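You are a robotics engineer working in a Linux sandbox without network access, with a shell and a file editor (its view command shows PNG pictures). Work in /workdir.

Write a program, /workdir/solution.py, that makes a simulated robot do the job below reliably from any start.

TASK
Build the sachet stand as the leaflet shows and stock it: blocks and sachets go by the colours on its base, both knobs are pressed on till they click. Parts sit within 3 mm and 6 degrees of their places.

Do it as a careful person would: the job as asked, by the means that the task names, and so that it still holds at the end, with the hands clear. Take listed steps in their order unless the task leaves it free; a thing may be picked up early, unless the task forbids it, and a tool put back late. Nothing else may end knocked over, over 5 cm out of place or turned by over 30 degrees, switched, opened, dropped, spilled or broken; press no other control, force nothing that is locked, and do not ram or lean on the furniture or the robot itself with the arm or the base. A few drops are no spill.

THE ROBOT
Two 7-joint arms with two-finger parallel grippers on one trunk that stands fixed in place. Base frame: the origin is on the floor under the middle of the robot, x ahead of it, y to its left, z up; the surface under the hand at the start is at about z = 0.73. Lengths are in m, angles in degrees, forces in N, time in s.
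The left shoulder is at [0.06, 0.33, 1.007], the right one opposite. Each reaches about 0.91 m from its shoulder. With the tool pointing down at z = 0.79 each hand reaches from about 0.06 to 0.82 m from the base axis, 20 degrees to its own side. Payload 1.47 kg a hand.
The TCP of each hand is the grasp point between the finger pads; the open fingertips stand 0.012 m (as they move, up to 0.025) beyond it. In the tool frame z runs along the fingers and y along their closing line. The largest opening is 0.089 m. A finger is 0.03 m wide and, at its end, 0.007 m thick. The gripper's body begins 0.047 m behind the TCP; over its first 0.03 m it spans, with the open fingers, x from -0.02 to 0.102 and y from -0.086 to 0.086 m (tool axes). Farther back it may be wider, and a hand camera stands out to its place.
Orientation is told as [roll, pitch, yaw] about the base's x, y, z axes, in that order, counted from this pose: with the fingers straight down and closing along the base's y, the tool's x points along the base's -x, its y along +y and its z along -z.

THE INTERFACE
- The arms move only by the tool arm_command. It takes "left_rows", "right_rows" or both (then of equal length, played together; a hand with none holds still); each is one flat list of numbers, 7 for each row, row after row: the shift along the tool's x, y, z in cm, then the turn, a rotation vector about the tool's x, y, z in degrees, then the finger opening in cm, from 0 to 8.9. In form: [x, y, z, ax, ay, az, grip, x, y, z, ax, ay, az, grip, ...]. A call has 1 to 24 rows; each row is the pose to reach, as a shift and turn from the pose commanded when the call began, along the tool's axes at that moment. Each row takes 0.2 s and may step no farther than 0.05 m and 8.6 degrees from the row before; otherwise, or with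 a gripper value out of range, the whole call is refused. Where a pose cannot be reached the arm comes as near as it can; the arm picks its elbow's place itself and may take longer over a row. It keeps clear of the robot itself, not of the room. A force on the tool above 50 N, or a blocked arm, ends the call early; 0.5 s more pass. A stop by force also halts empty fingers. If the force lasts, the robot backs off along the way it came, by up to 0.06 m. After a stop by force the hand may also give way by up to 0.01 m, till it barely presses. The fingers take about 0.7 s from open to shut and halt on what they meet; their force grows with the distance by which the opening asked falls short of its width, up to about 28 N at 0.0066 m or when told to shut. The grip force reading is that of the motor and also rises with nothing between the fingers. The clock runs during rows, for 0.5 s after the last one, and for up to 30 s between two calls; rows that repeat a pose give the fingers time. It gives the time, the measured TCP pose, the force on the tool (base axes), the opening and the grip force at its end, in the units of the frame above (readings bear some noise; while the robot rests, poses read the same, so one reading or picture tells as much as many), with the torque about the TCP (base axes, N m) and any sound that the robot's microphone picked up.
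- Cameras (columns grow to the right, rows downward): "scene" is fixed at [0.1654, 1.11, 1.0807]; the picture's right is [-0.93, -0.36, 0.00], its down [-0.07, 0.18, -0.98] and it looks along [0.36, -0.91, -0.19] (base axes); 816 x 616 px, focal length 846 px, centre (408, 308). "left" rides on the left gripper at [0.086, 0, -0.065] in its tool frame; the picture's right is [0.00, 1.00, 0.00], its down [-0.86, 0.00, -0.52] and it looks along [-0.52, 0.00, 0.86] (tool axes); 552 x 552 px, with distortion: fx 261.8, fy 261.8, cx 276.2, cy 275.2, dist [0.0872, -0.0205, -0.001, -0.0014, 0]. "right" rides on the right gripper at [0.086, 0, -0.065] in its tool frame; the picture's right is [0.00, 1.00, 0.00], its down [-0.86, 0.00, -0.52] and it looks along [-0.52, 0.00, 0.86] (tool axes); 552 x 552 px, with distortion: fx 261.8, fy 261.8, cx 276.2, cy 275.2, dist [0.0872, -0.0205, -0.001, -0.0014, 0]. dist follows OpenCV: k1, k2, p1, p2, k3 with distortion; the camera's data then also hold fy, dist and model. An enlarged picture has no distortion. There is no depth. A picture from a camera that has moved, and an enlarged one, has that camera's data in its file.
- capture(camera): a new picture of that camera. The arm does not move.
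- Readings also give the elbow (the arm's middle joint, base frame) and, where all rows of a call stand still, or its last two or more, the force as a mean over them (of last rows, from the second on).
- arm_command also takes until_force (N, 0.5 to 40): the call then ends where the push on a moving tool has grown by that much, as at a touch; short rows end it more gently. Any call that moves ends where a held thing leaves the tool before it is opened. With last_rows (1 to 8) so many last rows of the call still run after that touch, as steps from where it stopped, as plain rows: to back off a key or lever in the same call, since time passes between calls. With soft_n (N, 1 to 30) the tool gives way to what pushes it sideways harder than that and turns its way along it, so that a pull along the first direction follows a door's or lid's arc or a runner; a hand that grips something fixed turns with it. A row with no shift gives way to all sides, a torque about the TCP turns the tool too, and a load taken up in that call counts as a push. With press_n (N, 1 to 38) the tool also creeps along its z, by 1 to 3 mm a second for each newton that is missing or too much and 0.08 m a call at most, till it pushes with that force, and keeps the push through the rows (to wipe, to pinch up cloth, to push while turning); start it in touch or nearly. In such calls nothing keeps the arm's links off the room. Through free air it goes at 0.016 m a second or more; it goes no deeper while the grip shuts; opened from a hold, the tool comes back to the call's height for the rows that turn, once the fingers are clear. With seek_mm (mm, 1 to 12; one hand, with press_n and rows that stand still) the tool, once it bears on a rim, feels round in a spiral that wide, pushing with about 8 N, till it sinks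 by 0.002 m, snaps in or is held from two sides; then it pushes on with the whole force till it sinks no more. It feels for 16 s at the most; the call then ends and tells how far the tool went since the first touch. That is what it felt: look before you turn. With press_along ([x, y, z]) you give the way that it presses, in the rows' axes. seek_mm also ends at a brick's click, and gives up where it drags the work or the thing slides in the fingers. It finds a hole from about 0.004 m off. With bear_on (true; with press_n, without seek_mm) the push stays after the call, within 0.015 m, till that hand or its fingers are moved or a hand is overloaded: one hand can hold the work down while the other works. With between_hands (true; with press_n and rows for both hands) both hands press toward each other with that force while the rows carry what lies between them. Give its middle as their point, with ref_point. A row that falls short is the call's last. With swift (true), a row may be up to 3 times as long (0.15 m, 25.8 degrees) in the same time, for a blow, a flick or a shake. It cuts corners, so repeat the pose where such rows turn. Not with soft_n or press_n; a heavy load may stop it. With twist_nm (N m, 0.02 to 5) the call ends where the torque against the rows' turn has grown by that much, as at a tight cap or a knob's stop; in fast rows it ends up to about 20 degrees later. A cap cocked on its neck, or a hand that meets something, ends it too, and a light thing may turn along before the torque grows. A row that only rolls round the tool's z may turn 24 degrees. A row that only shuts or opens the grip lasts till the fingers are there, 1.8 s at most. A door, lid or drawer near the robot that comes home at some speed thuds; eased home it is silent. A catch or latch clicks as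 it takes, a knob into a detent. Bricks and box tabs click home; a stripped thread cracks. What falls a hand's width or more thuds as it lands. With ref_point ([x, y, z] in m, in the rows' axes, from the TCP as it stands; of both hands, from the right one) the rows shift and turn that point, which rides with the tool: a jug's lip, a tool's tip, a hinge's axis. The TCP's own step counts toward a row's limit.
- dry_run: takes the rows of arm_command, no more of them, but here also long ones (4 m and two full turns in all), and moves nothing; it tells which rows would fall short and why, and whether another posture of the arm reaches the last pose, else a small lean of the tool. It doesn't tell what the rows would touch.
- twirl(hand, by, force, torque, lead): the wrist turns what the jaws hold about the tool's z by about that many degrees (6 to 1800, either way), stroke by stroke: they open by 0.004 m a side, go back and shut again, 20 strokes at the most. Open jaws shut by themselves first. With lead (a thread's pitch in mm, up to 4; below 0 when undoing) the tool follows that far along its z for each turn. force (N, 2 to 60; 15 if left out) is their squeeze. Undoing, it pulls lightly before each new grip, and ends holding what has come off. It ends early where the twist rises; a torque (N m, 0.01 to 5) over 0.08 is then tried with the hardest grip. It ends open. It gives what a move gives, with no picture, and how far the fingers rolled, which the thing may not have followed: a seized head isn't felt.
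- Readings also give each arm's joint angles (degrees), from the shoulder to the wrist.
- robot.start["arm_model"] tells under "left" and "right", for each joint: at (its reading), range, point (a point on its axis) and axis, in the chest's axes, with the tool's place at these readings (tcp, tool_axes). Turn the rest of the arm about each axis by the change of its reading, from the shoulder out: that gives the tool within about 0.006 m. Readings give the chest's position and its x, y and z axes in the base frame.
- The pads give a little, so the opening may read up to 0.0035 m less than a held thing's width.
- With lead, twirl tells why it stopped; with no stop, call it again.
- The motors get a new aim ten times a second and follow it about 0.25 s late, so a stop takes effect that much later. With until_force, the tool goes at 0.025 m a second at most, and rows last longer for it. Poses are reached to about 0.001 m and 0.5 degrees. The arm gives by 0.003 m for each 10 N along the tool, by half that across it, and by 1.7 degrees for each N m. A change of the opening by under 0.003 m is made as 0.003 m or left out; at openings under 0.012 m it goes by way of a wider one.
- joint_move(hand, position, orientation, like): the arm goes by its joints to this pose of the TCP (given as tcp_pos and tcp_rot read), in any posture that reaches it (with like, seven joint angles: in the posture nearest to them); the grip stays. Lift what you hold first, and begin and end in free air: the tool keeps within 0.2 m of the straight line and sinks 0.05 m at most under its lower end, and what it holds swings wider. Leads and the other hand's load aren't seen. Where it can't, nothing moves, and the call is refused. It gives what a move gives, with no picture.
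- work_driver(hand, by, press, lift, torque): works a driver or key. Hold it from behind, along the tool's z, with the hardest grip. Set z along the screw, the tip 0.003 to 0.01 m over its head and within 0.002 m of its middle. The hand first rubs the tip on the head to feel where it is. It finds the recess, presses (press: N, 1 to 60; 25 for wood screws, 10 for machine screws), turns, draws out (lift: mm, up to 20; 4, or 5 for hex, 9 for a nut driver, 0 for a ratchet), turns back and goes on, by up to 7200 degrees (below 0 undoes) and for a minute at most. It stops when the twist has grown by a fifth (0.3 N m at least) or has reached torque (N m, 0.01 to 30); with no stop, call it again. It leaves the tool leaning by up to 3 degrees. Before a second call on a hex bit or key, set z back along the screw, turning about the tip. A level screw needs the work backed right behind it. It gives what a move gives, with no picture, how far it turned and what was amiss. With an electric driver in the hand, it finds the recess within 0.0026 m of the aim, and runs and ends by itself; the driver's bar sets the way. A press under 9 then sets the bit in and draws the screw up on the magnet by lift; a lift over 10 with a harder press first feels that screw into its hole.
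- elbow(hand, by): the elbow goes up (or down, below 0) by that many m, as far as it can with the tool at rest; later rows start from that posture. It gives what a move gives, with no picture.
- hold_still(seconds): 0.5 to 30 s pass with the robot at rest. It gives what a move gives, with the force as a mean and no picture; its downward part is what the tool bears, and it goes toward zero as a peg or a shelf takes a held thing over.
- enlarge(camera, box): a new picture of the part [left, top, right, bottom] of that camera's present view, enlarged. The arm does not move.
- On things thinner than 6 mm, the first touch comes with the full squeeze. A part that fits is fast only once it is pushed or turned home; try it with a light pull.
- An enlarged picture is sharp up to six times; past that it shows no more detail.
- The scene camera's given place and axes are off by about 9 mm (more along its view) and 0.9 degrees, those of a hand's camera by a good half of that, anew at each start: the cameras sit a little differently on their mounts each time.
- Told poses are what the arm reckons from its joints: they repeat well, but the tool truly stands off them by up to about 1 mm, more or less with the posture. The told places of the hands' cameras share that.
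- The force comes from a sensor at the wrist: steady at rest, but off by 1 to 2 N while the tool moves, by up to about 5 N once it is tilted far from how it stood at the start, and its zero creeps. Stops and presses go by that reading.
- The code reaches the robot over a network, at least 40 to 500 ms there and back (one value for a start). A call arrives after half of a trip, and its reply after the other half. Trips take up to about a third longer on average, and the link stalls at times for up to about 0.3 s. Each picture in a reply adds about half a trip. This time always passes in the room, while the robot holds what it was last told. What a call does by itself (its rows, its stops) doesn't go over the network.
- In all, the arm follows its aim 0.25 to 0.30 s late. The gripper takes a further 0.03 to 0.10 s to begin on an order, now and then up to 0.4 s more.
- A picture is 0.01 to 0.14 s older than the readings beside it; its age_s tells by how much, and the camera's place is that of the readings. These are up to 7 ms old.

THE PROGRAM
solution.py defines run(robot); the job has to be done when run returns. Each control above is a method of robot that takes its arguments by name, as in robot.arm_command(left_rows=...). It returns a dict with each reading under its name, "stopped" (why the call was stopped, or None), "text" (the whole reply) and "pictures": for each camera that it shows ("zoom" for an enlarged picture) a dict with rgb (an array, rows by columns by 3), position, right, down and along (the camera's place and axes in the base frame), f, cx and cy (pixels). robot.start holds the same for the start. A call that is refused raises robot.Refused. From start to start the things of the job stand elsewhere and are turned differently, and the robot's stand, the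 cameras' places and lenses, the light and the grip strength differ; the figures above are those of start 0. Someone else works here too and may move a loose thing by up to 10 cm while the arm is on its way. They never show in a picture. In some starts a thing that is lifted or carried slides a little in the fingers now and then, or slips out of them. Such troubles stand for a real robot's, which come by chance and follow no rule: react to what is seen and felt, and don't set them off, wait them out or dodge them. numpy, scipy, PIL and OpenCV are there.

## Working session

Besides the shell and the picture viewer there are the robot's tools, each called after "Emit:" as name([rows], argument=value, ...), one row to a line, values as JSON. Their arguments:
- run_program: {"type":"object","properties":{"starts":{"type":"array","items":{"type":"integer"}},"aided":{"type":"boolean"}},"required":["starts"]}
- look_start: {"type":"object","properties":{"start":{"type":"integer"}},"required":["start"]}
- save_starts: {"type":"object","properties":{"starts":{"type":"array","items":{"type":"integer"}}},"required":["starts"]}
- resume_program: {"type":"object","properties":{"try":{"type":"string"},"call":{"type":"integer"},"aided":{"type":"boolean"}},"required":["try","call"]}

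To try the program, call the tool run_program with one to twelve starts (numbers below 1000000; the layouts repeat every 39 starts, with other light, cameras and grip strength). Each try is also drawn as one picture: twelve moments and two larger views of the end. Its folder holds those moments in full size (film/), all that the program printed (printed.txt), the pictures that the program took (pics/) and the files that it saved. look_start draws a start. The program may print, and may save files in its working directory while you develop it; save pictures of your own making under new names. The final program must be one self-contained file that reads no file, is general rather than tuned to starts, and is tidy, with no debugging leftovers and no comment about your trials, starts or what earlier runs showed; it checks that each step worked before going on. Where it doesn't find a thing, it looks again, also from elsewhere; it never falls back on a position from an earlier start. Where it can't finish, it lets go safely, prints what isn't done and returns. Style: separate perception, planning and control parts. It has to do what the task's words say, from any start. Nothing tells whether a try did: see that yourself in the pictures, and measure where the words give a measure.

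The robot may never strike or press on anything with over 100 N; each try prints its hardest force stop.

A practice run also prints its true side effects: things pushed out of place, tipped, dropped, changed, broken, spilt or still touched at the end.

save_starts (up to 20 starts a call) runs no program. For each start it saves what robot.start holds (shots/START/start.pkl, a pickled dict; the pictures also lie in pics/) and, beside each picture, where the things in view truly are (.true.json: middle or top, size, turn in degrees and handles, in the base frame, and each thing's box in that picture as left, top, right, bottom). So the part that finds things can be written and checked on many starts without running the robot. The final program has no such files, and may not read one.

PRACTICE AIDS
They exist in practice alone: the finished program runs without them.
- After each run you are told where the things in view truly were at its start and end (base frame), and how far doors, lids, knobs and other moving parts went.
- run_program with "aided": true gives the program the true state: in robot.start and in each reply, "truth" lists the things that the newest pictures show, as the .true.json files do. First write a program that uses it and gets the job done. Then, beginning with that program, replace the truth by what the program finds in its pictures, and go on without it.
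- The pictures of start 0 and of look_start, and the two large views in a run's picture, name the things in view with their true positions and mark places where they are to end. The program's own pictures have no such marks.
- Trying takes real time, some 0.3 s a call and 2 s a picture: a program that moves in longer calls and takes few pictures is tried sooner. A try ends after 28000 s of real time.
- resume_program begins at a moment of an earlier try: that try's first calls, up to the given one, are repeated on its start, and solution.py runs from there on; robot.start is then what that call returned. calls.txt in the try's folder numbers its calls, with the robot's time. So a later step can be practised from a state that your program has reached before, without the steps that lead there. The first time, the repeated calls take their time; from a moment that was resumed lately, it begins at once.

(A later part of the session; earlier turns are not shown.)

```bash
cd /workdir; cat src/58_leaflet* src/70_control* src/80_crew*
```

```text
# ----------------------------------------------------------------------------
# Planning, part 4: the leaflet's steps, and where to look from.
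# ----------------------------------------------------------------------------

class Step:
    """One part to be fitted: its place on the base, and the earlier steps whose parts receive it."""

    def __init__(self, kind, T, colour=None, rests_on=(), span=30.0):
        self.kind, self.T, self.colour, self.rests_on, self.span = kind, T, colour, list(rests_on), span
        self.thing, self.done, self.presses, self.dead_ends = None, False, 0, 0

    def __str__(self):
        return f"{self.colour} {self.kind.name}" if self.colour else self.kind.name

    @property
    def contacts(self):
        """The two points, in the seat's frame, where the part's foot first meets the stand."""
        return np.array([(-self.span, 0, self.kind.entry), (self.span, 0, self.kind.entry)], float)

    def seat(self, base):
        """Where the part has to go, given how the parts that receive it stand."""
        if not self.rests_on:
            return base.world @ self.T
        ends = (self.rests_on[0].thing, self.rests_on[-1].thing)
        a, b = (apply(inv(self.T) @ end.T @ inv(end.home) @ self.T, point) for end, point in zip(ends, self.contacts))
        yaw = np.degrees(np.arctan2(b[1] - a[1], b[0] - a[0]))
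        return base.world @ self.T @ pose((*(a + b)[:2] / 2, 0), yaw)

    def nearest_turn(self, seat, T):
        """The turn about its upright axis that takes the part at T nearest to the seat's heading."""
        yaw = heading(inv(seat) @ T)
        return pose(yaw=yaw if self.kind is KNOB else 180 * round(yaw / 180))

    def takes(self, thing):
        return thing.kind is self.kind and thing.colour == self.colour

    def seated(self, base, thing):
        """Whether the thing sits in this step's place; a knob may still wait for its press, a sachet lean in its slot."""
        seat = self.seat(base)
        miss = untwist(inv(seat @ self.nearest_turn(seat, thing.world)) @ thing.world)
        return (np.linalg.norm(miss[:2]) < (4.5 if self.kind is SACHET else 2.8)
                and abs(miss[2]) < (7 if self.kind is KNOB else 2)
                and np.linalg.norm(miss[3:]) < (9 if self.kind in (SACHET, KNOB) else 4))

    def accept(self, base, thing):
        """Make the thing a part of the stand."""
        thing.attach(base)
        thing.home = self.T @ self.nearest_turn(self.T, thing.T)
        self.thing, self.done = thing, self.kind is not KNOB

    def trials(self):
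        """For each fresh look, the offsets at which to feel for the opening; a sachet turns in the fingers if it is rubbed."""
        if self.kind is SACHET:
            return [[(x, 0)] for x in (0, 0, 1.3, -1.3, 2.2, -2.2)]
        spiral = [(0.6 + 0.14 * k) * np.array([np.cos(2.4 * k + 0.9), np.sin(2.4 * k + 0.9)]) for k in range(9)]
        return [[(0, 0)] + [way * self.kind.feel * aside for aside in spiral] for way in (1, -1, 1.4)]


def leaflet_steps(dots):
    blocks = [Step(BLOCK, pose((x, 0, POCKET_FLOOR), 90), colour) for x, colour in zip(POCKETS, dots)]
    sachets = [Step(SACHET, block.T @ shift(0, y, 4), block.colour, [block]) for block in blocks for y in (13.5, -13.5)]
    boards = [Step(BOARD, pose((x, 0, 6), 90)) for x in (-105, 105)]
    rails = [Step(RAIL, shift(0, y, 16), None, boards, 105) for y in (42, -42)]
    bar = Step(BAR, shift(0, 0, 141), None, boards, 105)
    knobs = [Step(KNOB, board.T @ shift(z=147), None, [board], 7) for board in boards]
    return [*blocks, *sachets, *boards, *rails, bar, *knobs, Step(SIGN, shift(0, 0, 145), None, [bar], 45)]


def aimed(target, distance, yaw, pitch):
    """The tool pose of that yaw and pitch whose camera looks at the target from that far."""
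    T = tool_pose((0, 0, 0), yaw, pitch)
    return shift(*(np.asarray(target) - apply(T @ CAMERA, distance * UP))) @ T


def outward(arm):
    return np.sign(arm.shoulder[1])


def overhead(arm, x, y):
    """A pose for looking straight down on that place of the table."""
    bearing = np.degrees(np.arctan2(y - arm.shoulder[1], x - arm.shoulder[0]))
    return arm.pulled_in(aimed((x, y, TABLE), 440, 180 + bearing / 2, 25), 30)


def ring_poses(arm, x, y):
    """For each of five sides, the poses from which to look down on that place, the best first."""
    target = shift(x, y, TABLE + 20)
    bearing = np.degrees(np.arctan2(y - arm.shoulder[1], x - arm.shoulder[0]))
    above = aimed((0, 0, 0), 370, 180 + bearing / 2, 31)
    for side in bearing + np.arange(36, 360, 72):
        options = (arm.pulled_in(target @ pose(yaw=side, pitch=tilt) @ pose(yaw=spin - side) @ raised(above, higher), 25)
                   for tilt, higher in ((24, 0), (14, 50)) for spin in (0, -60, 60))
        yield [T for T in options if arm.easy_posture(T) is not None]


def calibration_poses(arm, base):
    target = base.middle
    bearing = np.degrees(np.arctan2(*(target - arm.shoulder)[1::-1]))
    return [arm.pulled_in(aimed(target, 390, bearing + outward(arm) * turn, pitch), 30)
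            for turn, pitch in ((95, 8), (180, 25), (265, 8))]


def watch_pose(arm, base):
    """Where the idle hand waits: beside the stand, out of the way, with its camera on it."""
    for azimuth in range(50, 95, 5):
        T = aimed(base.middle + 145 * UP, 445, -outward(arm) * azimuth, -37)
        if (T @ CAMERA)[0, 3] > 300:
            break
    return arm.pulled_in(T, 30)
# ----------------------------------------------------------------------------
# Control, part 1: one hand with its camera and its force sensor.
# ----------------------------------------------------------------------------

class Stuck(Exception):
    """The job cannot be finished."""


class Trouble(Exception):
    """A step did not go as planned."""


class Lost(Trouble):
    """A thing is not where it was believed to be, and has to be searched for."""

    def __init__(self, thing, how):
        super().__init__(f"the {thing} {how}")
        thing.lost = True


class Hand:
    def __init__(self, robot, side, readings):
        self.robot, self.side, self.readings = robot, side, readings
        chest = shift(*(1000 * np.array(readings["chest position"])))
        chest[:3, :3] = np.array(readings["chest axes"]).T
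        self.arm = Arm(readings["arm_model"][side], chest)
        self.mount, self.tool = Frame(), Frame()
        self.drift = Frame(parent=self.tool)
        self.hold, self.load, self.taken = Frame(parent=self.drift), None, None
        self.lens = View(readings["pictures"][side], self.mount)
        self.opening, self.clicks, self.setbacks = min(self.width, FULLY_OPEN), 0, 0
        self.partner = self.berth = None
        self.sync(self.lens)
        self.aim = self.T

    def read(self, name):
        return np.array(self.readings[f"{self.side}_{name}"], float)

    @property
    def told(self):
        roll, pitch, yaw = self.read("tcp_rot")
        return tool_pose(1000 * self.read("tcp_pos"), yaw, pitch, roll)

    @property
    def T(self):
        return self.tool.T

    @property
    def joints(self):
        return self.read("joint angles")

    @property
    def width(self):
        return 1000 * float(self.read("grip_width"))

    def body(self, camera=True):
        return Body(gripper_shape(round(self.width), True, camera), self.drift.world)

    @property
    def pieces(self):
        """The shapes that move with the tool, and their poses in it."""
        pieces = [(gripper_shape(round(max(self.width, self.opening))), np.eye(4))]
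        return pieces + ([(self.load.shape, self.hold.T @ self.load.T)] if self.load else [])

    def sync(self, view):
        """Take the tool's pose from the place of its camera."""
        self.tool.T = view.told.copy()
        self.offset = self.T[:3, 3] - self.told[:3, 3]

    def note(self, reply):
        self.readings.update(reply)
        self.clicks += any(sound in str(reply.get("heard", "")) for sound in ("snap", "click"))
        self.tool.T = shift(*self.offset) @ self.told

    def picture(self, points=None):
        """The whole picture, or the enlarged part of it around the points; None if these are out of view."""
        if points is None:
            return self.robot.capture(camera=self.side)["pictures"][self.side]
        self.lens.told = self.drift.world
        pixels = self.lens.project(points)
        low, high = (pixels.min(0) - 6).clip(0, self.lens.size), (pixels.max(0) + 6).clip(0, self.lens.size)
        if (high - low).min() < 10:
            return None
        half = max((high - low).max() / 2, self.lens.size[0] / 12)
        middle = ((low + high) / 2).clip(half, self.lens.size - half)
        region = [int(round(v)) for v in (*(middle - half), *(middle + half))]
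        return self.robot.enlarge(camera=self.side, box=region)["pictures"]["zoom"]

    def play(self, poses, **options):
        """One call that goes through the poses.  Returns why it ended early, or None."""
        rows = []
        for T in poses:
            v = untwist(inv(self.aim) @ T)
            rows += [*(v[:3] / 10), *v[3:], self.opening / 10]
        reply = self.robot.arm_command(**{f"{self.side}_rows": [float(v) for v in rows]}, **options)
        self.note(reply)
        early = reply["stopped"] or next((key for key in reply if "out of reach" in key), None)
        if early:
            passed = [blend(A, B, s) for A, B in zip([self.aim, *poses], poses) for s in (0.25, 0.5, 0.75, 1)]
            poses = [min(passed, key=lambda T: sum(gap(T, self.T)))]
        # The joints stick and slip about their aim, so only a share of a small miss is taken as lasting.
        length, angle = gap(poses[-1], self.T)
        self.aim = blend(poses[-1], self.T, 0.3 if length < 1.3 and angle < 0.5 else 1.0)
        self.check_load()
        return early

    @property
    def holds(self):
        return self.read("grasp_force") > 0.5 if self.opening else self.width > 1.5

    def check_load(self):
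        if self.load and not self.holds:
            raise Lost(self.let_go(), "slipped out of the fingers")

    def move(self, *path, step=35.0, rest=0, **options):
        """Go along straight lines through the poses.  Returns why it ended early, or None."""
        poses, T = [], self.aim
        for goal in path:
            length, angle = gap(T, goal)
            count = int(max(length / step, angle / 7.5) - 1e-6) + 1
            poses += [blend(T, goal, (k + 1) / count) for k in range(count)]
            T = goal
        poses += [T] * rest
        while poses:
            count = 1
            while count < min(24, len(poses)) and gap(self.aim, poses[count])[1] < 170:
                count += 1
            length, angle = gap(self.aim, poses[0])
            if length > 48 or angle > 8.4:
                poses.insert(0, blend(self.aim, poses[0], 1 / np.ceil(max(length / 35, angle / 7.5))))
                continue
            early = self.play(poses[:count], **options)
            if early:
                return early
            poses = poses[count:]
        return None

    def go(self, *path, **options):
        early = self.move(*path, **options)
        if early:
            raise Trouble(f"the {self.side} arm did not get there ({early})")

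    def press(self, force):
        """Push straight down for a moment."""
        self.play([self.aim] * 8, press_n=force, press_along=[float(v) for v in -self.T[2, :3]])

    def swing(self, goal, joints):
        """Go by the joints to goal, in the given posture.  Tells whether the robot did it."""
        roll, pitch, yaw = Rotation.from_matrix((goal @ TOOL_DOWN)[:3, :3]).as_euler("xyz", degrees=True)
        try:
            self.note(self.robot.joint_move(
                hand=self.side, position=[float(v) / 1000 for v in goal[:3, 3] - self.offset],
                orientation=[float(roll), float(pitch), float(yaw)], like=[float(v) for v in joints]))
        except self.robot.Refused:
            return False
        self.aim = self.T
        self.check_load()
        return gap(self.T, goal)[0] < 10

    def grip(self, opening):
        self.opening = float(np.clip(opening, 0, FULLY_OPEN))
        self.play([self.aim] * 2)

    def open(self):
        """Open empty fingers wide, out of the camera's way."""
        if self.opening < FULLY_OPEN and not self.load:
            self.grip(FULLY_OPEN)

    def take(self, thing, grasp):
        """Note that the thing now rides in the fingers."""
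        self.load, self.taken, self.hold.T, self.setbacks = thing, grasp, grasp.pinch, 0
        thing.parent, thing.T = self.hold, inv(grasp.T @ grasp.pinch)

    def let_go(self):
        """Note that the held thing now stands by itself, and return it."""
        thing, self.load = self.load, None
        thing.attach(None)
        return thing

    @property
    def grasp(self):
        """How the load is held now, after any sliding."""
        grasp = Grasp(self.load.kind, inv(self.hold.T @ self.load.T), self.taken.width, self.taken.bite)
        grasp.possible = True
        return grasp

    def pose_for(self, T):
        """The tool pose that brings the held thing to T."""
        return T @ inv(self.drift.T @ self.hold.T @ self.load.T)
# ----------------------------------------------------------------------------
# Control, part 2: both hands move through the scene and look at it.
# ----------------------------------------------------------------------------

HIGH = 1050.0
KIT = [(PLATE_RACK, None, 1), (SACHET_RACK, None, 1), *((BLOCK, c, 1) for c in COLOURS), (BAR, None, 1), (KNOB, None, 2)]
LOOKOUTS = [(x, y) for x in (520, 740) for y in (0, 240, -240)]


class Crew:
    def __init__(self, robot):
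        readings = dict(robot.start)
        self.hands = left, right = [Hand(robot, side, readings) for side in ("left", "right")]
        left.partner, right.partner = right, left
        self.scene = Scene()

    def way(self, hand, goal):
        room = Room(self.scene.without(hand.load) + [hand.partner.body()])
        return route(hand.arm, room, hand.pieces, hand.T, hand.joints, goal)

    def travel(self, hand, goal):
        """Take the hand to goal over everything; an empty hand also gets an easy posture."""
        path, easy = self.way(hand, goal), hand.arm.easy_posture(goal, 5)
        if easy is not None and (path is None or not hand.load and np.abs(hand.arm.follow(hand.joints, path)[0] - easy).max() > 60):
            self.unwind(hand, goal)
            path = self.way(hand, goal)
        if path is None:
            raise Trouble(f"the {hand.side} arm has no free way")
        hand.drift.T = np.eye(4)
        hand.go(*path, rest=1)

    def unwind(self, hand, goal):
        """Rise, and swing into an easy posture over goal."""
        height = CEILING if hand.load else HIGH
        start, end = (hand.arm.pulled_in(raised(T, max(0.0, height - T[2, 3])), 30) for T in (hand.T, goal))
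        if hand.T[2, 3] < height - 10:
            hand.move(start)
        joints = hand.arm.easy_posture(end, 5)
        if joints is not None:
            hand.swing(end, joints)

    def stand_by(self, hand):
        if gap(hand.T, hand.berth)[0] > 25:
            self.travel(hand, hand.berth)
        hand.open()

    def look(self, hand, points=None, drift=None):
        """A list with the hand's view, enlarged around the points if any are given."""
        picture = hand.picture(points)
        if picture is None:
            return []
        view = View(picture, hand.mount, drift)
        hand.sync(view)
        view.screens = [hand.body(camera=False), hand.partner.body()]
        return [view]

    def look_twice(self, hand, *regions):
        """Views of each region from the working hand and from the other, which also shows the whole stand."""
        stand, other = apply(self.scene.base.world, box(-130, 130, -60, 60, 0, 100)), hand.partner
        views = self.look(other, np.vstack([stand, *regions]), other.drift)
        for k, points in enumerate(regions):
            views += self.look(hand, points, hand.drift)
            views += self.look(other, points, other.drift) if k or len(regions) == 1 else []
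        return views

    def look_around(self, x, y):
        """Whole and enlarged views of a place on the table from several sides."""
        hand, views = min(self.hands, key=lambda h: (bool(h.load), -y * outward(h.arm))), []
        self.stand_by(hand.partner)
        for options in ring_poses(hand.arm, x, y):
            for T in options:
                with contextlib.suppress(Trouble):
                    self.travel(hand, T)
                    hand.open()
                    views += self.look(hand) + self.look(hand, circle(x, y, 170, TABLE + 20))
                    break
        return views

    def lookouts(self, near):
        """Yield sets of views of the table, beginning near that place."""
        for place in [near, *sorted(LOOKOUTS, key=lambda p: np.hypot(p[0] - near[0], p[1] - near[1]))]:
            yield self.look_around(*place)

    def moor(self):
        """Give each hand its place beside the stand."""
        for hand in self.hands:
            hand.berth = watch_pose(hand.arm, self.scene.base)

    def search(self, thing):
        """Find a lost thing again."""
        if not any(self.scene.recover(views, thing) for views in self.lookouts(thing.middle[:2])):
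            raise Stuck(f"the {thing} is not to be found")
        if thing is self.scene.base:
            self.moor()

    def find(self, views, kind, colour=None):
        """Add a part that stands on the table to the scene, looking from elsewhere if the views do not show it."""
        if not any(self.scene.identify(some, kind, colour) for some in itertools.chain([views], self.lookouts((620, 0)))):
            raise Stuck(f"the {kind.name} is not to be found")

    def survey(self):
        """Calibrate the cameras on the base and find all parts.  Returns the colours of the base's dots."""
        scene, views = self.scene, []
        for hand in self.hands:
            hand.berth = overhead(hand.arm, 620, 200 * outward(hand.arm))
            self.unwind(hand, hand.berth)
        for hand in self.hands:
            views += self.look(hand)
        if not any(scene.identify([view], BASE) for view in views):
            self.find(views, BASE)
        above, around = list(views), []
        self.moor()
        self.stand_by(self.hands[1])
        for hand in self.hands:
            for k, T in enumerate([*calibration_poses(hand.arm, scene.base), hand.berth]):
                self.travel(hand, T)
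                around += self.look(hand) + self.look(hand, apply(scene.base.T, 1.1 * BASE.shape.corners))
                above += around[-2:-1] if k == 1 else []
        if not scene.calibrate(views + around):
            raise Stuck("the cameras do not agree on the base")
        for kind, colour, count in KIT:
            for _ in range(count):
                self.find(above, kind, colour)
        leaflet = find_leaflet(above, scene.base)
        scene.scenery += [leaflet] if leaflet else []
        scene.bare = bare_table(above, scene.things)
        return self.read_colours(views + around)

    def read_colours(self, views):
        """Tell the colours of the sachets and of the dots, looking closer while they do not add up."""
        scene = self.scene
        for _ in range(4):
            for sachet in scene.all(SACHET):
                sachet.colour = scene.read_colour(views, sachet) or sachet.colour
            dots = scene.read_dots(views)
            if any(len(scene.all(SACHET, colour)) != 2 for colour in COLOURS):
                views = views + self.look_around(*scene.all(SACHET_RACK)[0].middle[:2])
            elif set(dots) != set(COLOURS):
                views = views + self.look_around(*scene.base.middle[:2])
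            else:
                return dots
        raise Stuck("the colours cannot be told apart")
```

```bash
cd /workdir; cat src/85_handling* src/90_task*
```

```text
# ----------------------------------------------------------------------------
# Control, part 3: taking, passing, fitting and pressing a part.
# ----------------------------------------------------------------------------

class Fitter(Crew):
    def close_on(self, hand, grasp, T, feel=False):
        """Reach for the part at T and shut the fingers.  Tells whether they hold it; if not they have backed off.

        With feel, the fingertips first feel for what the part lies on, and then rise by what they grow in shutting.
        """
        opening, goal = hand.opening, T @ grasp.T
        if not hand.move(T @ grasp.backed_off(grasp.bite + 8), goal, step=5, until_force=7) or gap(hand.T, goal)[0] < 2:
            if feel:
                growth = fingertip(grasp.width) - fingertip(opening)
                hand.move(goal @ shift(z=growth + 3), step=0.8, until_force=3)
                hand.move(hand.aim @ shift(z=-max(growth - 1, 0)))
            hand.grip(grasp.shut)
            if hand.holds and -4.5 < hand.width - grasp.width < 3:
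                return True
            hand.grip(opening)
        hand.move(T @ grasp.backed_off(grasp.bite + 14), step=10)
        return False

    def pick(self, thing, plan):
        hand, grasp, site = plan.hand, plan.grasp, plan.sites[0]
        self.stand_by(hand.partner)
        hand.opening = site.fingers(grasp)[1]
        tipped = inv(taken_at(thing)) @ site.T
        self.travel(hand, hand.arm.pulled_in(site.T @ grasp.backed_off(grasp.bite + 55), 8))
        for back in (grasp.bite + 14, 0):
            around = apply(thing.world, box(*np.c_[thing.shape.low - 12, thing.shape.high + 12].ravel()))
            if not self.scene.locate(self.look(hand, around), thing, 8 if back and not thing.parent else 3):
                thing.chain[-1].lost = not seen(thing.chain[-1])
                raise Lost(thing, "is not where it was")
            if back:
                hand.go(taken_at(thing) @ tipped @ grasp.backed_off(back), step=20, rest=1)
        if not self.close_on(hand, grasp, taken_at(thing) @ tipped, grasp.bite < 6):
            raise Lost(thing, "was not between the fingers")
        hand.take(thing, grasp)
        if hand.move(raised(hand.aim, site.rise), step=5, until_force=15):
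            self.withdraw(hand, site.fingers(grasp)[1])
            raise Lost(thing, "is caught")

    def withdraw(self, hand, opening, by=12):
        """Open the fingers and draw them off the part."""
        bite, thing = hand.taken.bite, hand.let_go()
        hand.grip(opening)
        hand.move(hand.aim @ shift(z=-bite - by), step=10, rest=1)
        return thing

    def hand_over(self, giver, taken, T):
        """Pass the load to the other hand, with the part at T."""
        taker, thing = giver.partner, giver.load
        self.stand_by(taker)
        self.travel(giver, giver.arm.pulled_in(shift(y=200 * outward(giver.arm)) @ giver.pose_for(T), 20))
        taker.opening = taken.opened(14)
        self.travel(taker, T @ taken.backed_off(taken.bite + 50))
        self.travel(giver, giver.pose_for(T))
        for back in (taken.bite + 14, 0):
            views = self.look(taker, thing.corners) + self.look(giver, thing.corners, giver.drift)
            if not self.scene.gauge(views, thing):
                raise Trouble(f"the {thing} has turned in the fingers")
            if elbow_room(giver.grasp, taken) < 0.5:
                raise Trouble(f"the {thing} has slid in the fingers")
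            if back:
                taker.go(thing.world @ taken.backed_off(back), step=20, rest=1)
        if not self.close_on(taker, taken, thing.world):
            raise Trouble(f"the {taker.side} hand did not get hold of the {thing}")
        self.withdraw(giver, giver.taken.opened(14), 50)
        taker.take(thing, taken)
        self.stand_by(giver)

    def set_down(self, plan):
        """Stand the held part on the table."""
        hand, site = plan.hand, plan.sites[0]
        self.stand_by(hand.partner)
        self.travel(hand, hand.pose_for(raised(site.T, HOVER)))
        hand.move(hand.pose_for(raised(site.T, 8)), step=4, until_force=4)
        hand.move(hand.pose_for(raised(site.T, -4)), step=1, until_force=4)
        self.withdraw(hand, site.fingers(plan.grasp)[1]).attach(None, site.T)

    def put_away(self, hand):
        """Lower the held part onto a free place, however it hangs, and let go."""
        thing, room = hand.load, Room(self.scene.without(hand.load))
        corners = apply(inv(hand.T), thing.corners)
        self.stand_by(hand.partner)
        places = self.scene.free_places(thing, 45, (480, 120 * outward(hand.arm)), 14)
        for margin, place, turn in itertools.product((45, 15), places, range(0, 360, 45)):
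            down = tool_pose((0, 0, 0), heading(hand.T @ TOOL_DOWN) + turn)
            low, high = apply(down, corners).min(0), apply(down, corners).max(0)
            down = place @ shift(*-(low + high)[:2] / 2, 10 - low[2]) @ down
            if (self.scene.over_bare_table(apply(down, corners)) and room.free(hand.pieces, [down], margin)
                    and hand.arm.easy_posture(down) is not None and self.way(hand, raised(down, 40))):
                self.travel(hand, raised(down, 40))
                break
        hand.move(raised(hand.aim, TABLE + 5 - hand.aim[2, 3]), step=3, until_force=4)
        self.withdraw(hand, FULLY_OPEN, 40).lost = True

    def measure(self, hand, step, close):
        """Look at the held part and its seat with both cameras.  Returns the seat, turned like the part."""
        thing, base = hand.load, self.scene.base
        seat = step.seat(base)
        whole = np.vstack([thing.corners, apply(seat, step.contacts)])
        spots = [apply(seat, point + box(-22, 22, -22, 22, -12, 25)) for point in step.contacts]
        spots = [np.vstack(spots)] if step.span < 50 else spots
        shows = self.scene.measure(self.look_twice(hand, whole, *(spots if close else ())), thing)
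        hand.check_load()
        if not seen(base, 0.35):
            raise Lost(base, "is not where it was")
        if not shows:
            raise Trouble(f"the {thing} has turned in the fingers")
        seat = step.seat(base)
        return seat @ step.nearest_turn(seat, thing.world)

    def lower(self, hand, seat, top, bottom):
        """Bring the held part down on its seat till it bears.  Returns how high above the seat it is then."""
        heights, kind = [top], hand.load.kind
        while heights[-1] > bottom:
            heights.append(max(bottom, heights[-1] - (3.5 if bottom + 10 < heights[-1] < kind.entry - 3 else 1.0)))
        hand.move(*(hand.pose_for(raised(seat, h)) for h in heights), until_force=4 if kind is SACHET else 5)
        return (inv(seat) @ hand.load.world)[2, 3]

    def insert(self, step, plan):
        """Bring the held part over its seat and into it, and let go."""
        hand, kind, site = plan.hand, step.kind, plan.sites[0]
        _, opening, drop = site.fingers(plan.grasp)
        self.stand_by(hand.partner)
        self.travel(hand, hover(hand, site))
        seat = self.measure(hand, step, False)
        if gap(plan.grasp.T, hand.grasp.T)[1] > 7:
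            raise Trouble(f"the {hand.load} has turned in the fingers")
        hand.move(*(hand.pose_for(raised(seat, kind.entry + h)) for h in (12, 4.5)), step=5, rest=1, until_force=6)
        for offsets in step.trials():
            seat, height = self.measure(hand, step, True), kind.entry + 3.5
            for offset in offsets:
                height = self.lower(hand, seat @ shift(*offset), height - 0.5, drop or -3.5)
                if height < (7 if kind is KNOB else drop + 2):
                    return self.release(hand, step, opening)
            hand.go(*(hand.pose_for(raised(seat, kind.entry + h)) for h in (7, 4.5)), step=8, rest=1)
        hand.go(hand.pose_for(raised(seat, kind.entry + HOVER)), step=8)
        raise Trouble(f"the {hand.load} does not go in")

    def release(self, hand, step, opening):
        """Let go of the part on its seat, and see that it sits there."""
        base, thing = self.scene.base, self.withdraw(hand, opening)
        seat = step.seat(base)
        thing.attach(base, seat @ step.nearest_turn(seat, thing.world))
        shows = self.scene.inspect(self.look_twice(hand, thing.corners), hand.drift, thing)
        thing.attach(None)
        if not (shows and step.seated(base, thing)):
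            raise Lost(thing, "does not sit right")

    def press_home(self, hand, knob):
        """Press a knob down with the shut fingertips.  Tells whether it clicked."""
        clicks = hand.clicks
        hand.grip(0)
        tips = apply(hand.drift.world, rectangle(0, 0, 14, 6, fingertip(0)))
        tip = tips[tips[:, 2] < tips[:, 2].min() + 1.5].mean(0)
        touch = shift(*(apply(knob.world, knob.shape.high[2] * UP) - tip)) @ hand.T
        hand.go(raised(touch, 12), raised(touch, 4), step=10)
        hand.move(raised(touch, -8), step=1, until_force=4)
        for force in (22, 30, 38):
            if hand.clicks == clicks:
                hand.press(force)
        hand.opening = 40.0
        hand.go(raised(touch, 8), raised(touch, 25), step=5, rest=1)
        self.scene.inspect(self.look_twice(hand, knob.corners), hand.drift, knob)
        return hand.clicks > clicks
# ----------------------------------------------------------------------------
# The job: what to do next.
# ----------------------------------------------------------------------------

class Builder(Fitter):
    def __init__(self, robot):
        super().__init__(robot)
        self.steps, self.tried = [], []

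    def outlook(self, thing, T):
        """What it will cost to fit the thing from T when its turn has come."""
        scene, kind, costs = self.scene, thing.kind, []
        for k, step in enumerate(self.steps):
            if step.takes(thing) and not step.thing:
                built = [Body(s.kind.shape, scene.base.T @ s.T) for s in self.steps[:k]]
                room = Room([b for b in scene.bodies if b in scene.scenery or not b.kind.grips] + built)
                plan = next(plans(self.hands, grasps(kind), [Site(room, T, lift_for(kind), Site.TAKING)],
                                  seats(room, kind, scene.base.T @ step.T)), None)
                costs.append(plan.cost if plan else np.inf)
        return max(costs)

    def stopovers(self, thing, below=np.inf):
        """Sites on the table where the thing can stand and be fitted from at a cost below the given one."""
        room, sites, radius = Room(self.scene.without(thing)), [], np.linalg.norm(thing.shape.high[:2]) + 12
        for place in self.scene.free_places(thing, radius, (450, thing.middle[1]), 6) if thing.kind.stands else ():
            for yaw in (0, 90) if thing.kind is not KNOB and len(sites) < 8 else (0,) * (len(sites) < 24):
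                cost = self.outlook(thing, place @ pose(yaw=yaw))
                sites += [Site(room, place @ pose(yaw=yaw + turn), 20, Site.LEAVING, cost / 2)
                          for turn in thing.kind.turns if cost < below]
        return sites

    def first_plan(self, thing, *sites, limit=FAIR, options=grasps):
        """The cheapest Plan that takes the thing from where it is to one of the sites, or None."""
        return next(plans(self.hands, options(thing.kind), sources(Room(self.scene.without(thing)), thing), *sites,
                          shunned=self.tried, limit=limit), None)

    def fetch_far_knob(self):
        """Pick up a knob that the finished frame would bar the way to.  Tells whether there was one."""
        for knob in sorted(self.scene.all(KNOB), key=lambda k: k.middle[0]):
            cost = self.outlook(knob, knob.world)
            plan = self.first_plan(knob, self.stopovers(knob, cost - 2), limit=LAST_RESORT) if cost > 7 else None
            if plan:
                self.pick(knob, plan)
                return True
        return False

    def fetch(self, step, loose):
        """Pick up a part for the step: one that has fallen first, and by the simplest way that leads to its seat."""
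        def goals(thing):
            return seats(Room(self.scene.without(thing)), step.kind, step.seat(self.scene.base))

        def by_handover(thing):
            room = Room(self.scene.without(thing))
            holds = plans(self.hands, grasps(step.kind), sources(room, thing), shunned=self.tried, limit=LAST_RESORT, varied=True)
            best = Passing(room, self.hands, step.kind, goals(thing)).best(holds)
            return best and best[0]

        ways = (lambda thing: self.first_plan(thing, goals(thing)),
                lambda thing: self.first_plan(thing, self.stopovers(thing)),
                by_handover,
                lambda thing: self.first_plan(thing, goals(thing), limit=LAST_RESORT),
                lambda thing: self.first_plan(thing, limit=LAST_RESORT, options=makeshift_grasps))
        for things, way in itertools.product(([t for t in loose if t.parent is None], [t for t in loose if t.parent]), ways):
            options = [(plan, thing) for thing in things if (plan := way(thing))]
            if options:
                plan, thing = min(options, key=lambda option: option[0].cost)
                self.tried.append((plan.hand, plan.grasp.T))
                return self.pick(thing, plan)
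        step.dead_ends += 1
        if step.dead_ends > 2:
            raise Stuck(f"no hand can fetch the {step}")
        raise Lost(loose[0], "seems to be out of reach")

    def deliver(self, hand, step):
        """Fit the held part if this hold allows it; otherwise get a better hold."""
        thing, grasp = hand.load, hand.grasp
        room = Room(self.scene.without(thing))
        goals = seats(room, step.kind, step.seat(self.scene.base)) if step.takes(thing) else []
        direct = list(plans([hand], [grasp], goals, limit=LAST_RESORT))
        fair = [plan for plan in direct if plan.cost < FAIR]
        if fair:
            return self.insert(step, next((p for p in fair if self.way(hand, hover(hand, p.sites[0]))), fair[0]))
        stopover = next(plans([hand], [grasp], self.stopovers(thing), limit=LAST_RESORT), None)
        if stopover:
            return self.set_down(stopover)
        handover = goals and Passing(room, self.hands, step.kind, goals).best([Plan(hand, grasp, (), 0.0)])
        if handover:
            return self.hand_over(hand, *handover[1:])
        return self.insert(step, direct[0]) if direct else self.put_away(hand)

    def fasten(self, step):
        """Press the step's knob home, with the hand that has set it on if that is still there."""
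        knob = step.thing
        hand = min(self.hands, key=lambda h: gap(h.T, knob.world)[0])
        if gap(hand.T, knob.world)[0] > 80:
            plan = self.first_plan(knob, limit=LAST_RESORT)
            if plan is None:
                raise Stuck("no hand can press the knob")
            hand = plan.hand
            self.stand_by(hand.partner)
            self.travel(hand, knob.world @ plan.grasp.backed_off(plan.grasp.bite + 14))
        step.presses += 1
        step.done = self.press_home(hand, knob) or step.presses == 3
        if step.presses == 3:
            print("a knob is pressed on, but no click was heard")

    def advance(self, step):
        """Do the next thing that the step calls for."""
        base = self.scene.base
        lost = next((t for t in self.scene.things if t.lost), None)
        holder = next((hand for hand in self.hands if hand.load), None)
        loose = [t for t in self.scene.things if step.takes(t) and t.parent is not base]
        seated = next((t for t in loose if step.seated(base, t)), None)
        if lost:
            self.search(lost)
        elif holder and holder.setbacks >= 3:
            self.put_away(holder)
        elif holder:
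            self.deliver(holder, step)
        elif step.thing:
            self.fasten(step)
        elif seated:
            step.accept(base, seated)
        elif not (step is self.steps[len(POCKETS)] and self.fetch_far_knob()):
            self.fetch(step, loose)

    def carry_out(self, step):
        self.tried = []
        for _ in range(40):
            try:
                self.advance(step)
            except Trouble as trouble:
                print(trouble)
                for hand in self.hands:
                    hand.setbacks += 1
            if step.done:
                return print(f"fitted: {step}")
        raise Stuck(f"the {step} will not be fitted")

    def build(self):
        self.steps = self.steps or leaflet_steps(self.survey())
        for step in self.steps:
            if not step.done:
                self.carry_out(step)

    def stand_clear(self):
        """Let go of what is still held, and take both hands away from the work."""
        for hand in self.hands:
            for _ in range(3):
                with contextlib.suppress(Trouble):
                    if hand.load:
                        self.put_away(hand)
                    self.stand_by(hand)
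                    break


def run(robot):
    builder = Builder(robot)
    try:
        builder.build()
    except (Stuck, Trouble, robot.Refused) as reason:
        left = ", ".join(str(step) for step in builder.steps if not step.done)
        print(f"Stopped: {reason}.  Not done: {left or 'the whole stand'}.")
    builder.stand_clear()
```

```bash
cd /workdir; cat src/45_scene*
```

```text
# ----------------------------------------------------------------------------
# Perception, part 4: the scene as it is believed to be, and bringing it up to date.
# ----------------------------------------------------------------------------

ON_TABLE = (3, 3, 0.2, 0.05, 0.05, 3)
IN_RACK = (1.0, 0.6, 0.1, 2.0, 0.2, 0.7)
IN_FINGERS = (2.0, 0.8, 2.0, 0.5, 2.5, 0.5)
ANYHOW = (2, 2, 2, 3, 3, 3)
SLIDES = ((0, 0), (-3, 0), (4, 0), (9, 0), (16, 0), (4, 9), (4, -9))
SWINGS = tuple(itertools.product((-6, 2, 10), (-35, -26, -17, -9, 9, 17, 26, 35)))
STAND_ERROR = (1.5, 1.5, 0, 0, 0, 0.6)
ARM_ERROR = (1.0, 1.0, 1.0, 0.15, 0.15, 0.15)
MOUNT_ERROR = (5, 5, 5, 0.7, 0.7, 0.7)
CONTENTS = {PLATE_RACK: PLATE_SLOTS, SACHET_RACK: [(SACHET, T) for T in SACHET_SLOTS]}
SEEN = 0.45


def fit(views, bodies, spreads, searches=(), widths=(0.8, 0.4, 0.2)):
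    """Fit the frames in spreads; each (frame, spans) of searches is first sought widely."""
    prepare(bodies, spreads)
    for frame, spans in searches:
        hunt(views, bodies, frame, spans)
        frame.prior = frame.T.copy()
    refine(views, bodies, widths)


def levelled(T):
    return pose((T[0, 3], T[1, 3], TABLE), heading(T))


def seen(body, least=SEEN):
    return body.seen >= 20 and body.support >= least


class Scene:
    def __init__(self):
        self.things, self.scenery = [], []
        self.bare = np.zeros(GRID.shape[:2], bool)

    @property
    def bodies(self):
        return [t for t in self.things if not (t.lost and t.kind.grips)] + self.scenery

    def all(self, kind, colour=None):
        return [t for t in self.things if t.kind is kind and colour in (None, t.colour)]

    @property
    def base(self):
        return self.all(BASE)[0]

    def without(self, *things):
        return [b for b in self.bodies if b not in things]

    def over_bare_table(self, points):
        cells = np.rint((points[:, :2] - GRID[0, 0]) / CELL).astype(int).clip(0, np.array(self.bare.shape) - 1)
        return self.bare[tuple(cells.T)].all()

    def free_places(self, thing, radius, near, count):
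        """Places of bare table with that much room for the thing, as close to near as may be."""
        roomy = CELL * ndimage.distance_transform_edt(self.bare)[::5, ::5] > radius
        points = np.c_[GRID[::5, ::5][roomy], np.full(roomy.sum(), TABLE + 4)]
        for body in self.without(thing):
            points = points[body.shape.distance(apply(inv(body.world), points)) > radius + 15]
        places = []
        while len(points) and len(places) < count:
            places.append(points[np.linalg.norm(points[:, :2] - near, axis=1).argmin()])
            points = points[np.linalg.norm(points - places[-1], axis=1) > 70]
        return [shift(x, y, TABLE) for x, y, _ in places]

    def identify(self, views, kind, colour=None):
        """Find one more part of that kind standing on the table and add it to the scene; None if there is none."""
        room, tried, best = Room(self.bodies), [], (0.0, None)
        found = [s for view in views for s in sightings(view, kind, np.eye(4), [colour or kind.tint], 4)]
        for score, T, _ in sorted(found, key=lambda s: -s[0]):
            if len(tried) == 6 or score < 0.12:
                break
            if any(gap(T, other)[0] < 8 for other in tried) or room.buries(apply(T, kind.shape.middle)):
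                continue
            tried.append(T)
            for turn in (0, 180) if kind is PLATE_RACK else (0,):
                thing = Thing(kind, T @ pose(yaw=turn), colour=colour)
                group = [thing] + [Thing(k, slot, thing) for k, slot in CONTENTS.get(kind, ())]
                searches = [(thing, (reach, reach, 0, 0, 0, 4)) for reach in ((16, 5) if kind in CONTENTS else (9,))]
                fit(views, self.bodies + group, {thing: ON_TABLE}, searches, widths=(1.0, 0.5))
                support = sum(t.matched for t in group) / max(sum(t.seen for t in group), 40)
                if support >= (0.55 if kind is PLATE_RACK else SEEN):
                    best = max(best, (support * (0.5 + score), group), key=lambda b: b[0])
        if best[1] is None:
            return None
        self.things += best[1]
        return best[1][0]

    def calibrate(self, views):
        """Find how the cameras sit on their mounts, from pictures of the base out of several directions."""
        base, mounts = self.base, list(dict.fromkeys(v.mount for v in views))
        wide = [v for v in views if v.focal[0] < 300]
        for view in wide:
            view.drift.T = np.eye(4)
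        anchor = base.T.copy()
        for view in wide:
            base.T = anchor.copy()
            fit([view], [base], {base: ON_TABLE}, [(base, (22, 22, 10, 0, 0, 3))] * 2, widths=(1.0,))
            view.drift.T = inv(view.tool) @ anchor @ inv(base.T) @ view.tool
        base.T = anchor
        for widths in ((1.0, 0.6), (0.5, 0.3, 0.2)):
            prepare([base], {base: (20, 20, 0.4, 0.05, 0.05, 5)})
            for mount in mounts:
                mount.prior, mount.spread = np.eye(4), np.array(MOUNT_ERROR, float)
            for view in views:
                view.drift.prior, view.drift.spread = np.eye(4), np.array(ARM_ERROR) / 2
            refine(wide if widths[0] == 1.0 else views, [base], widths)
        for mount in mounts:
            mount.loosen(FIXED)
        base.T = levelled(base.T)
        return seen(base)

    def locate(self, views, thing, reach=6.0):
        """Bring the pose of a part that waits on the table or in its rack up to date.  Tells whether it is there."""
        root, bodies = thing.chain[-1], self.bodies
        contents = [t for t in self.things if t.parent is root]
        before = {frame: frame.T.copy() for frame in [root, *contents]}
        footing = Frame(shift(*root.middle))
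        root.attach(footing)
        prepare(bodies, {footing: ON_TABLE, **dict.fromkeys(contents, IN_RACK)})
        leaning = [t for t in contents if t.kind is SACHET]
        for sachet in leaning:
            sachet.sought = False
        hunt(views, bodies, footing, (reach, reach, 0, 0, 0, 4))
        footing.prior = footing.T.copy()
        for sachet in leaning:
            sachet.sought = True
            hunt(views, bodies, sachet, (1.5, 0.8, 0, 4.5, 0, 0), 2)
        refine(views, bodies)
        root.attach(None)
        if not seen(thing):
            for frame, T in before.items():
                frame.T = T
        return seen(thing)

    def align(self, views):
        """Fit the racks and the base, and with them the drift of the arm in each of the views."""
        for rack in self.all(SACHET_RACK):
            self.locate(views, rack, 2)
        roots = [t for t in self.bodies if t in self.things and not t.kind.grips and not t.lost]
        prepare(self.bodies, {root: (0.5, 0.5, 0, 0, 0, 0.2) for root in roots})
        for view in views:
            view.drift.loosen(ARM_ERROR)
        refine(views, self.bodies, (1.0, 0.6, 0.3))
        for view in views:
            view.drift.loosen(FIXED)

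    def plausible(self, views, thing, others):
        """Whether the thing may lie as it has been fitted: it shows, has its tint and is not sunk into anything."""
        plates = Room([t for t in others if t in self.things and not (t.kind.stands or thing.kind.stands)])
        return (seen(thing, 0.6) and plates.leeway([(thing.shape, np.eye(4))], thing.world, 1.0, -3.0) > -2.5
                and not Room(others).buries(thing.middle) and resemblance(views, thing, others) > 0.45)

    def recover(self, views, thing):
        """Find a lost thing again, where it was or anywhere in the views.  Tells whether it shows."""
        wide, close = ([v for v in views if (v.focal[0] < 300) == is_wide] for is_wide in (True, False))
        self.align(close)
        group = [t for t in self.things if thing in t.chain]
        others, shape, was, parent = self.without(*group), thing.shape, thing.world, thing.parent
        starts = [T @ pose(yaw=180 * round(heading(inv(T) @ was) / 180)) for view in wide if thing.kind.stands
                  for _, T, _ in sightings(view, thing.kind, np.eye(4), [thing.tint], 2)]
        if thing.kind.grips:
            starts += [T @ flip for T in fallen_poses(thing, close, others) for flip in (np.eye(4), upside_down(shape))]
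        spans, results = np.array(ANYHOW if thing.kind.grips else (8, 8, 0, 0, 0, 3)), []
        for T in distinct([was, *starts], shape):
            centre = Frame(T @ shift(*shape.middle))
            thing.attach(centre, T)
            fit(close, others + group, {centre: spans}, [(centre, spans)], (0.8, 0.4))
            if self.plausible(close, thing, others):
                evidence = sum(2 * t.matched - t.seen for t in group)
                results.append((evidence * (1 + 0.25 * right_way_up(close, thing, others + group)), thing.world))
        thing.attach(parent, was)
        if results:
            T = max(results, key=lambda r: r[0])[1]
            thing.attach(parent if gap(T, was)[0] < 4 else None, settled(shape, T, Room(others)))
            thing.lost = False
        return not thing.lost

    def read_colour(self, views, thing):
        """The colour of a sachet, from the upper part of its faces."""
        face = [(x, y, z) for x in range(-27, 28, 3) for y in (-4.5, 4.5) for z in range(46, 78, 3)]
        prepare(self.bodies, {})
        return colour_at(views, apply(thing.world, face), self.bodies)

    def read_dots(self, views):
        """The colours of the dots in the base's pockets."""
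        prepare(self.bodies, {})
        dots = [np.vstack([circle(x, 0, r, POCKET_FLOOR, 8) for r in (3, 7)]) for x in POCKETS]
        return [colour_at(views, apply(self.base.world, dot), self.without(self.base)) for dot in dots]

    def fit_stand(self, views, drift, mover, spread, starts, spans):
        """Fit the stand and the arms' drifts, and then whatever rides on the frame mover as well.

        The views of the watching arm place the stand; those of the working arm, whose drift is given, follow.
        """
        base, bodies = self.base, self.bodies
        frame = [t for t in self.things if t.parent is base and t.kind is not SACHET and t is not mover]
        prepare(bodies, {base: STAND_ERROR, mover: spread, **{t: t.kind.slack for t in frame}})
        for view in views:
            view.drift.prior, view.drift.spread = np.eye(4), np.array(ARM_ERROR)
        for thing in self.things:
            thing.sought = thing is base or thing in frame
            thing.prior = thing.home if thing in frame else thing.prior
        steady = [v for v in views if v.drift is not drift]
        hunt(steady, bodies, base, (4, 4, 0, 0, 0, 1), 2, pull=0.03)
        refine(steady, bodies, (0.8, 0.4))
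        hunt([v for v in views if v not in steady], bodies, drift, (2.5, 2.5, 2, 0, 0, 0), 2, pull=0.1)
        refine(views, bodies, (0.6, 0.3))
        for thing in self.things:
            thing.sought |= mover in thing.chain
        hunt_from(views, bodies, mover, starts, spans)
        refine(views, bodies, (0.4, 0.2))

    def hold_search(self, load, moves):
        """How loose a held part's pose is, the starts from which to seek it after these moves, and how widely."""
        hold = load.parent
        down = -hold.world[2, :3] * [1, 0, 1]
        wobble = np.array((0, 0.2, 0, 1, 0, 1)) * (load.kind is SACHET)
        starts = [hold.T @ shift(*(slid * down)) @ pose(pitch=turn) for slid, turn in moves]
        return IN_FINGERS + 2.5 * wobble, starts, (5, 0, 5, 0, 5, 0) + 5 * wobble

    def measure(self, views, load):
        """Fit the stand and the held part, which may have slid in the fingers.  Tells whether that shows."""
        for moves in (SLIDES, SWINGS):
            self.fit_stand(views, load.parent.parent, load.parent, *self.hold_search(load, moves))
            if load.support > 0.85:
                break
        return seen(load)

    def gauge(self, views, load):
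        """Fit a part that is held in mid-air, and the drift of the arm that holds it.  Tells whether it shows."""
        hold, drift = load.parent, load.parent.parent
        for moves in (SLIDES, SWINGS):
            spread, starts, spans = self.hold_search(load, moves)
            prepare(self.bodies, {hold: np.add(spread, (0, 0.5, 0, 1, 0, 1)), drift: ARM_ERROR})
            hunt_from(views, self.bodies, hold, starts, np.add(spans, (0, 1.5, 0, 2, 0, 2)))
            refine(views, self.bodies)
            if load.support > 0.85:
                break
        return seen(load)

    def inspect(self, views, drift, thing):
        """Fit a part that has been let go on the stand.  Tells whether it shows."""
        starts = [thing.T, raised(thing.T, thing.kind.entry)]
        self.fit_stand(views, drift, thing, (1, 1, 2, 2, 1, 1), starts, (2, 2, 4, 4, 2, 0))
        return seen(thing)
```

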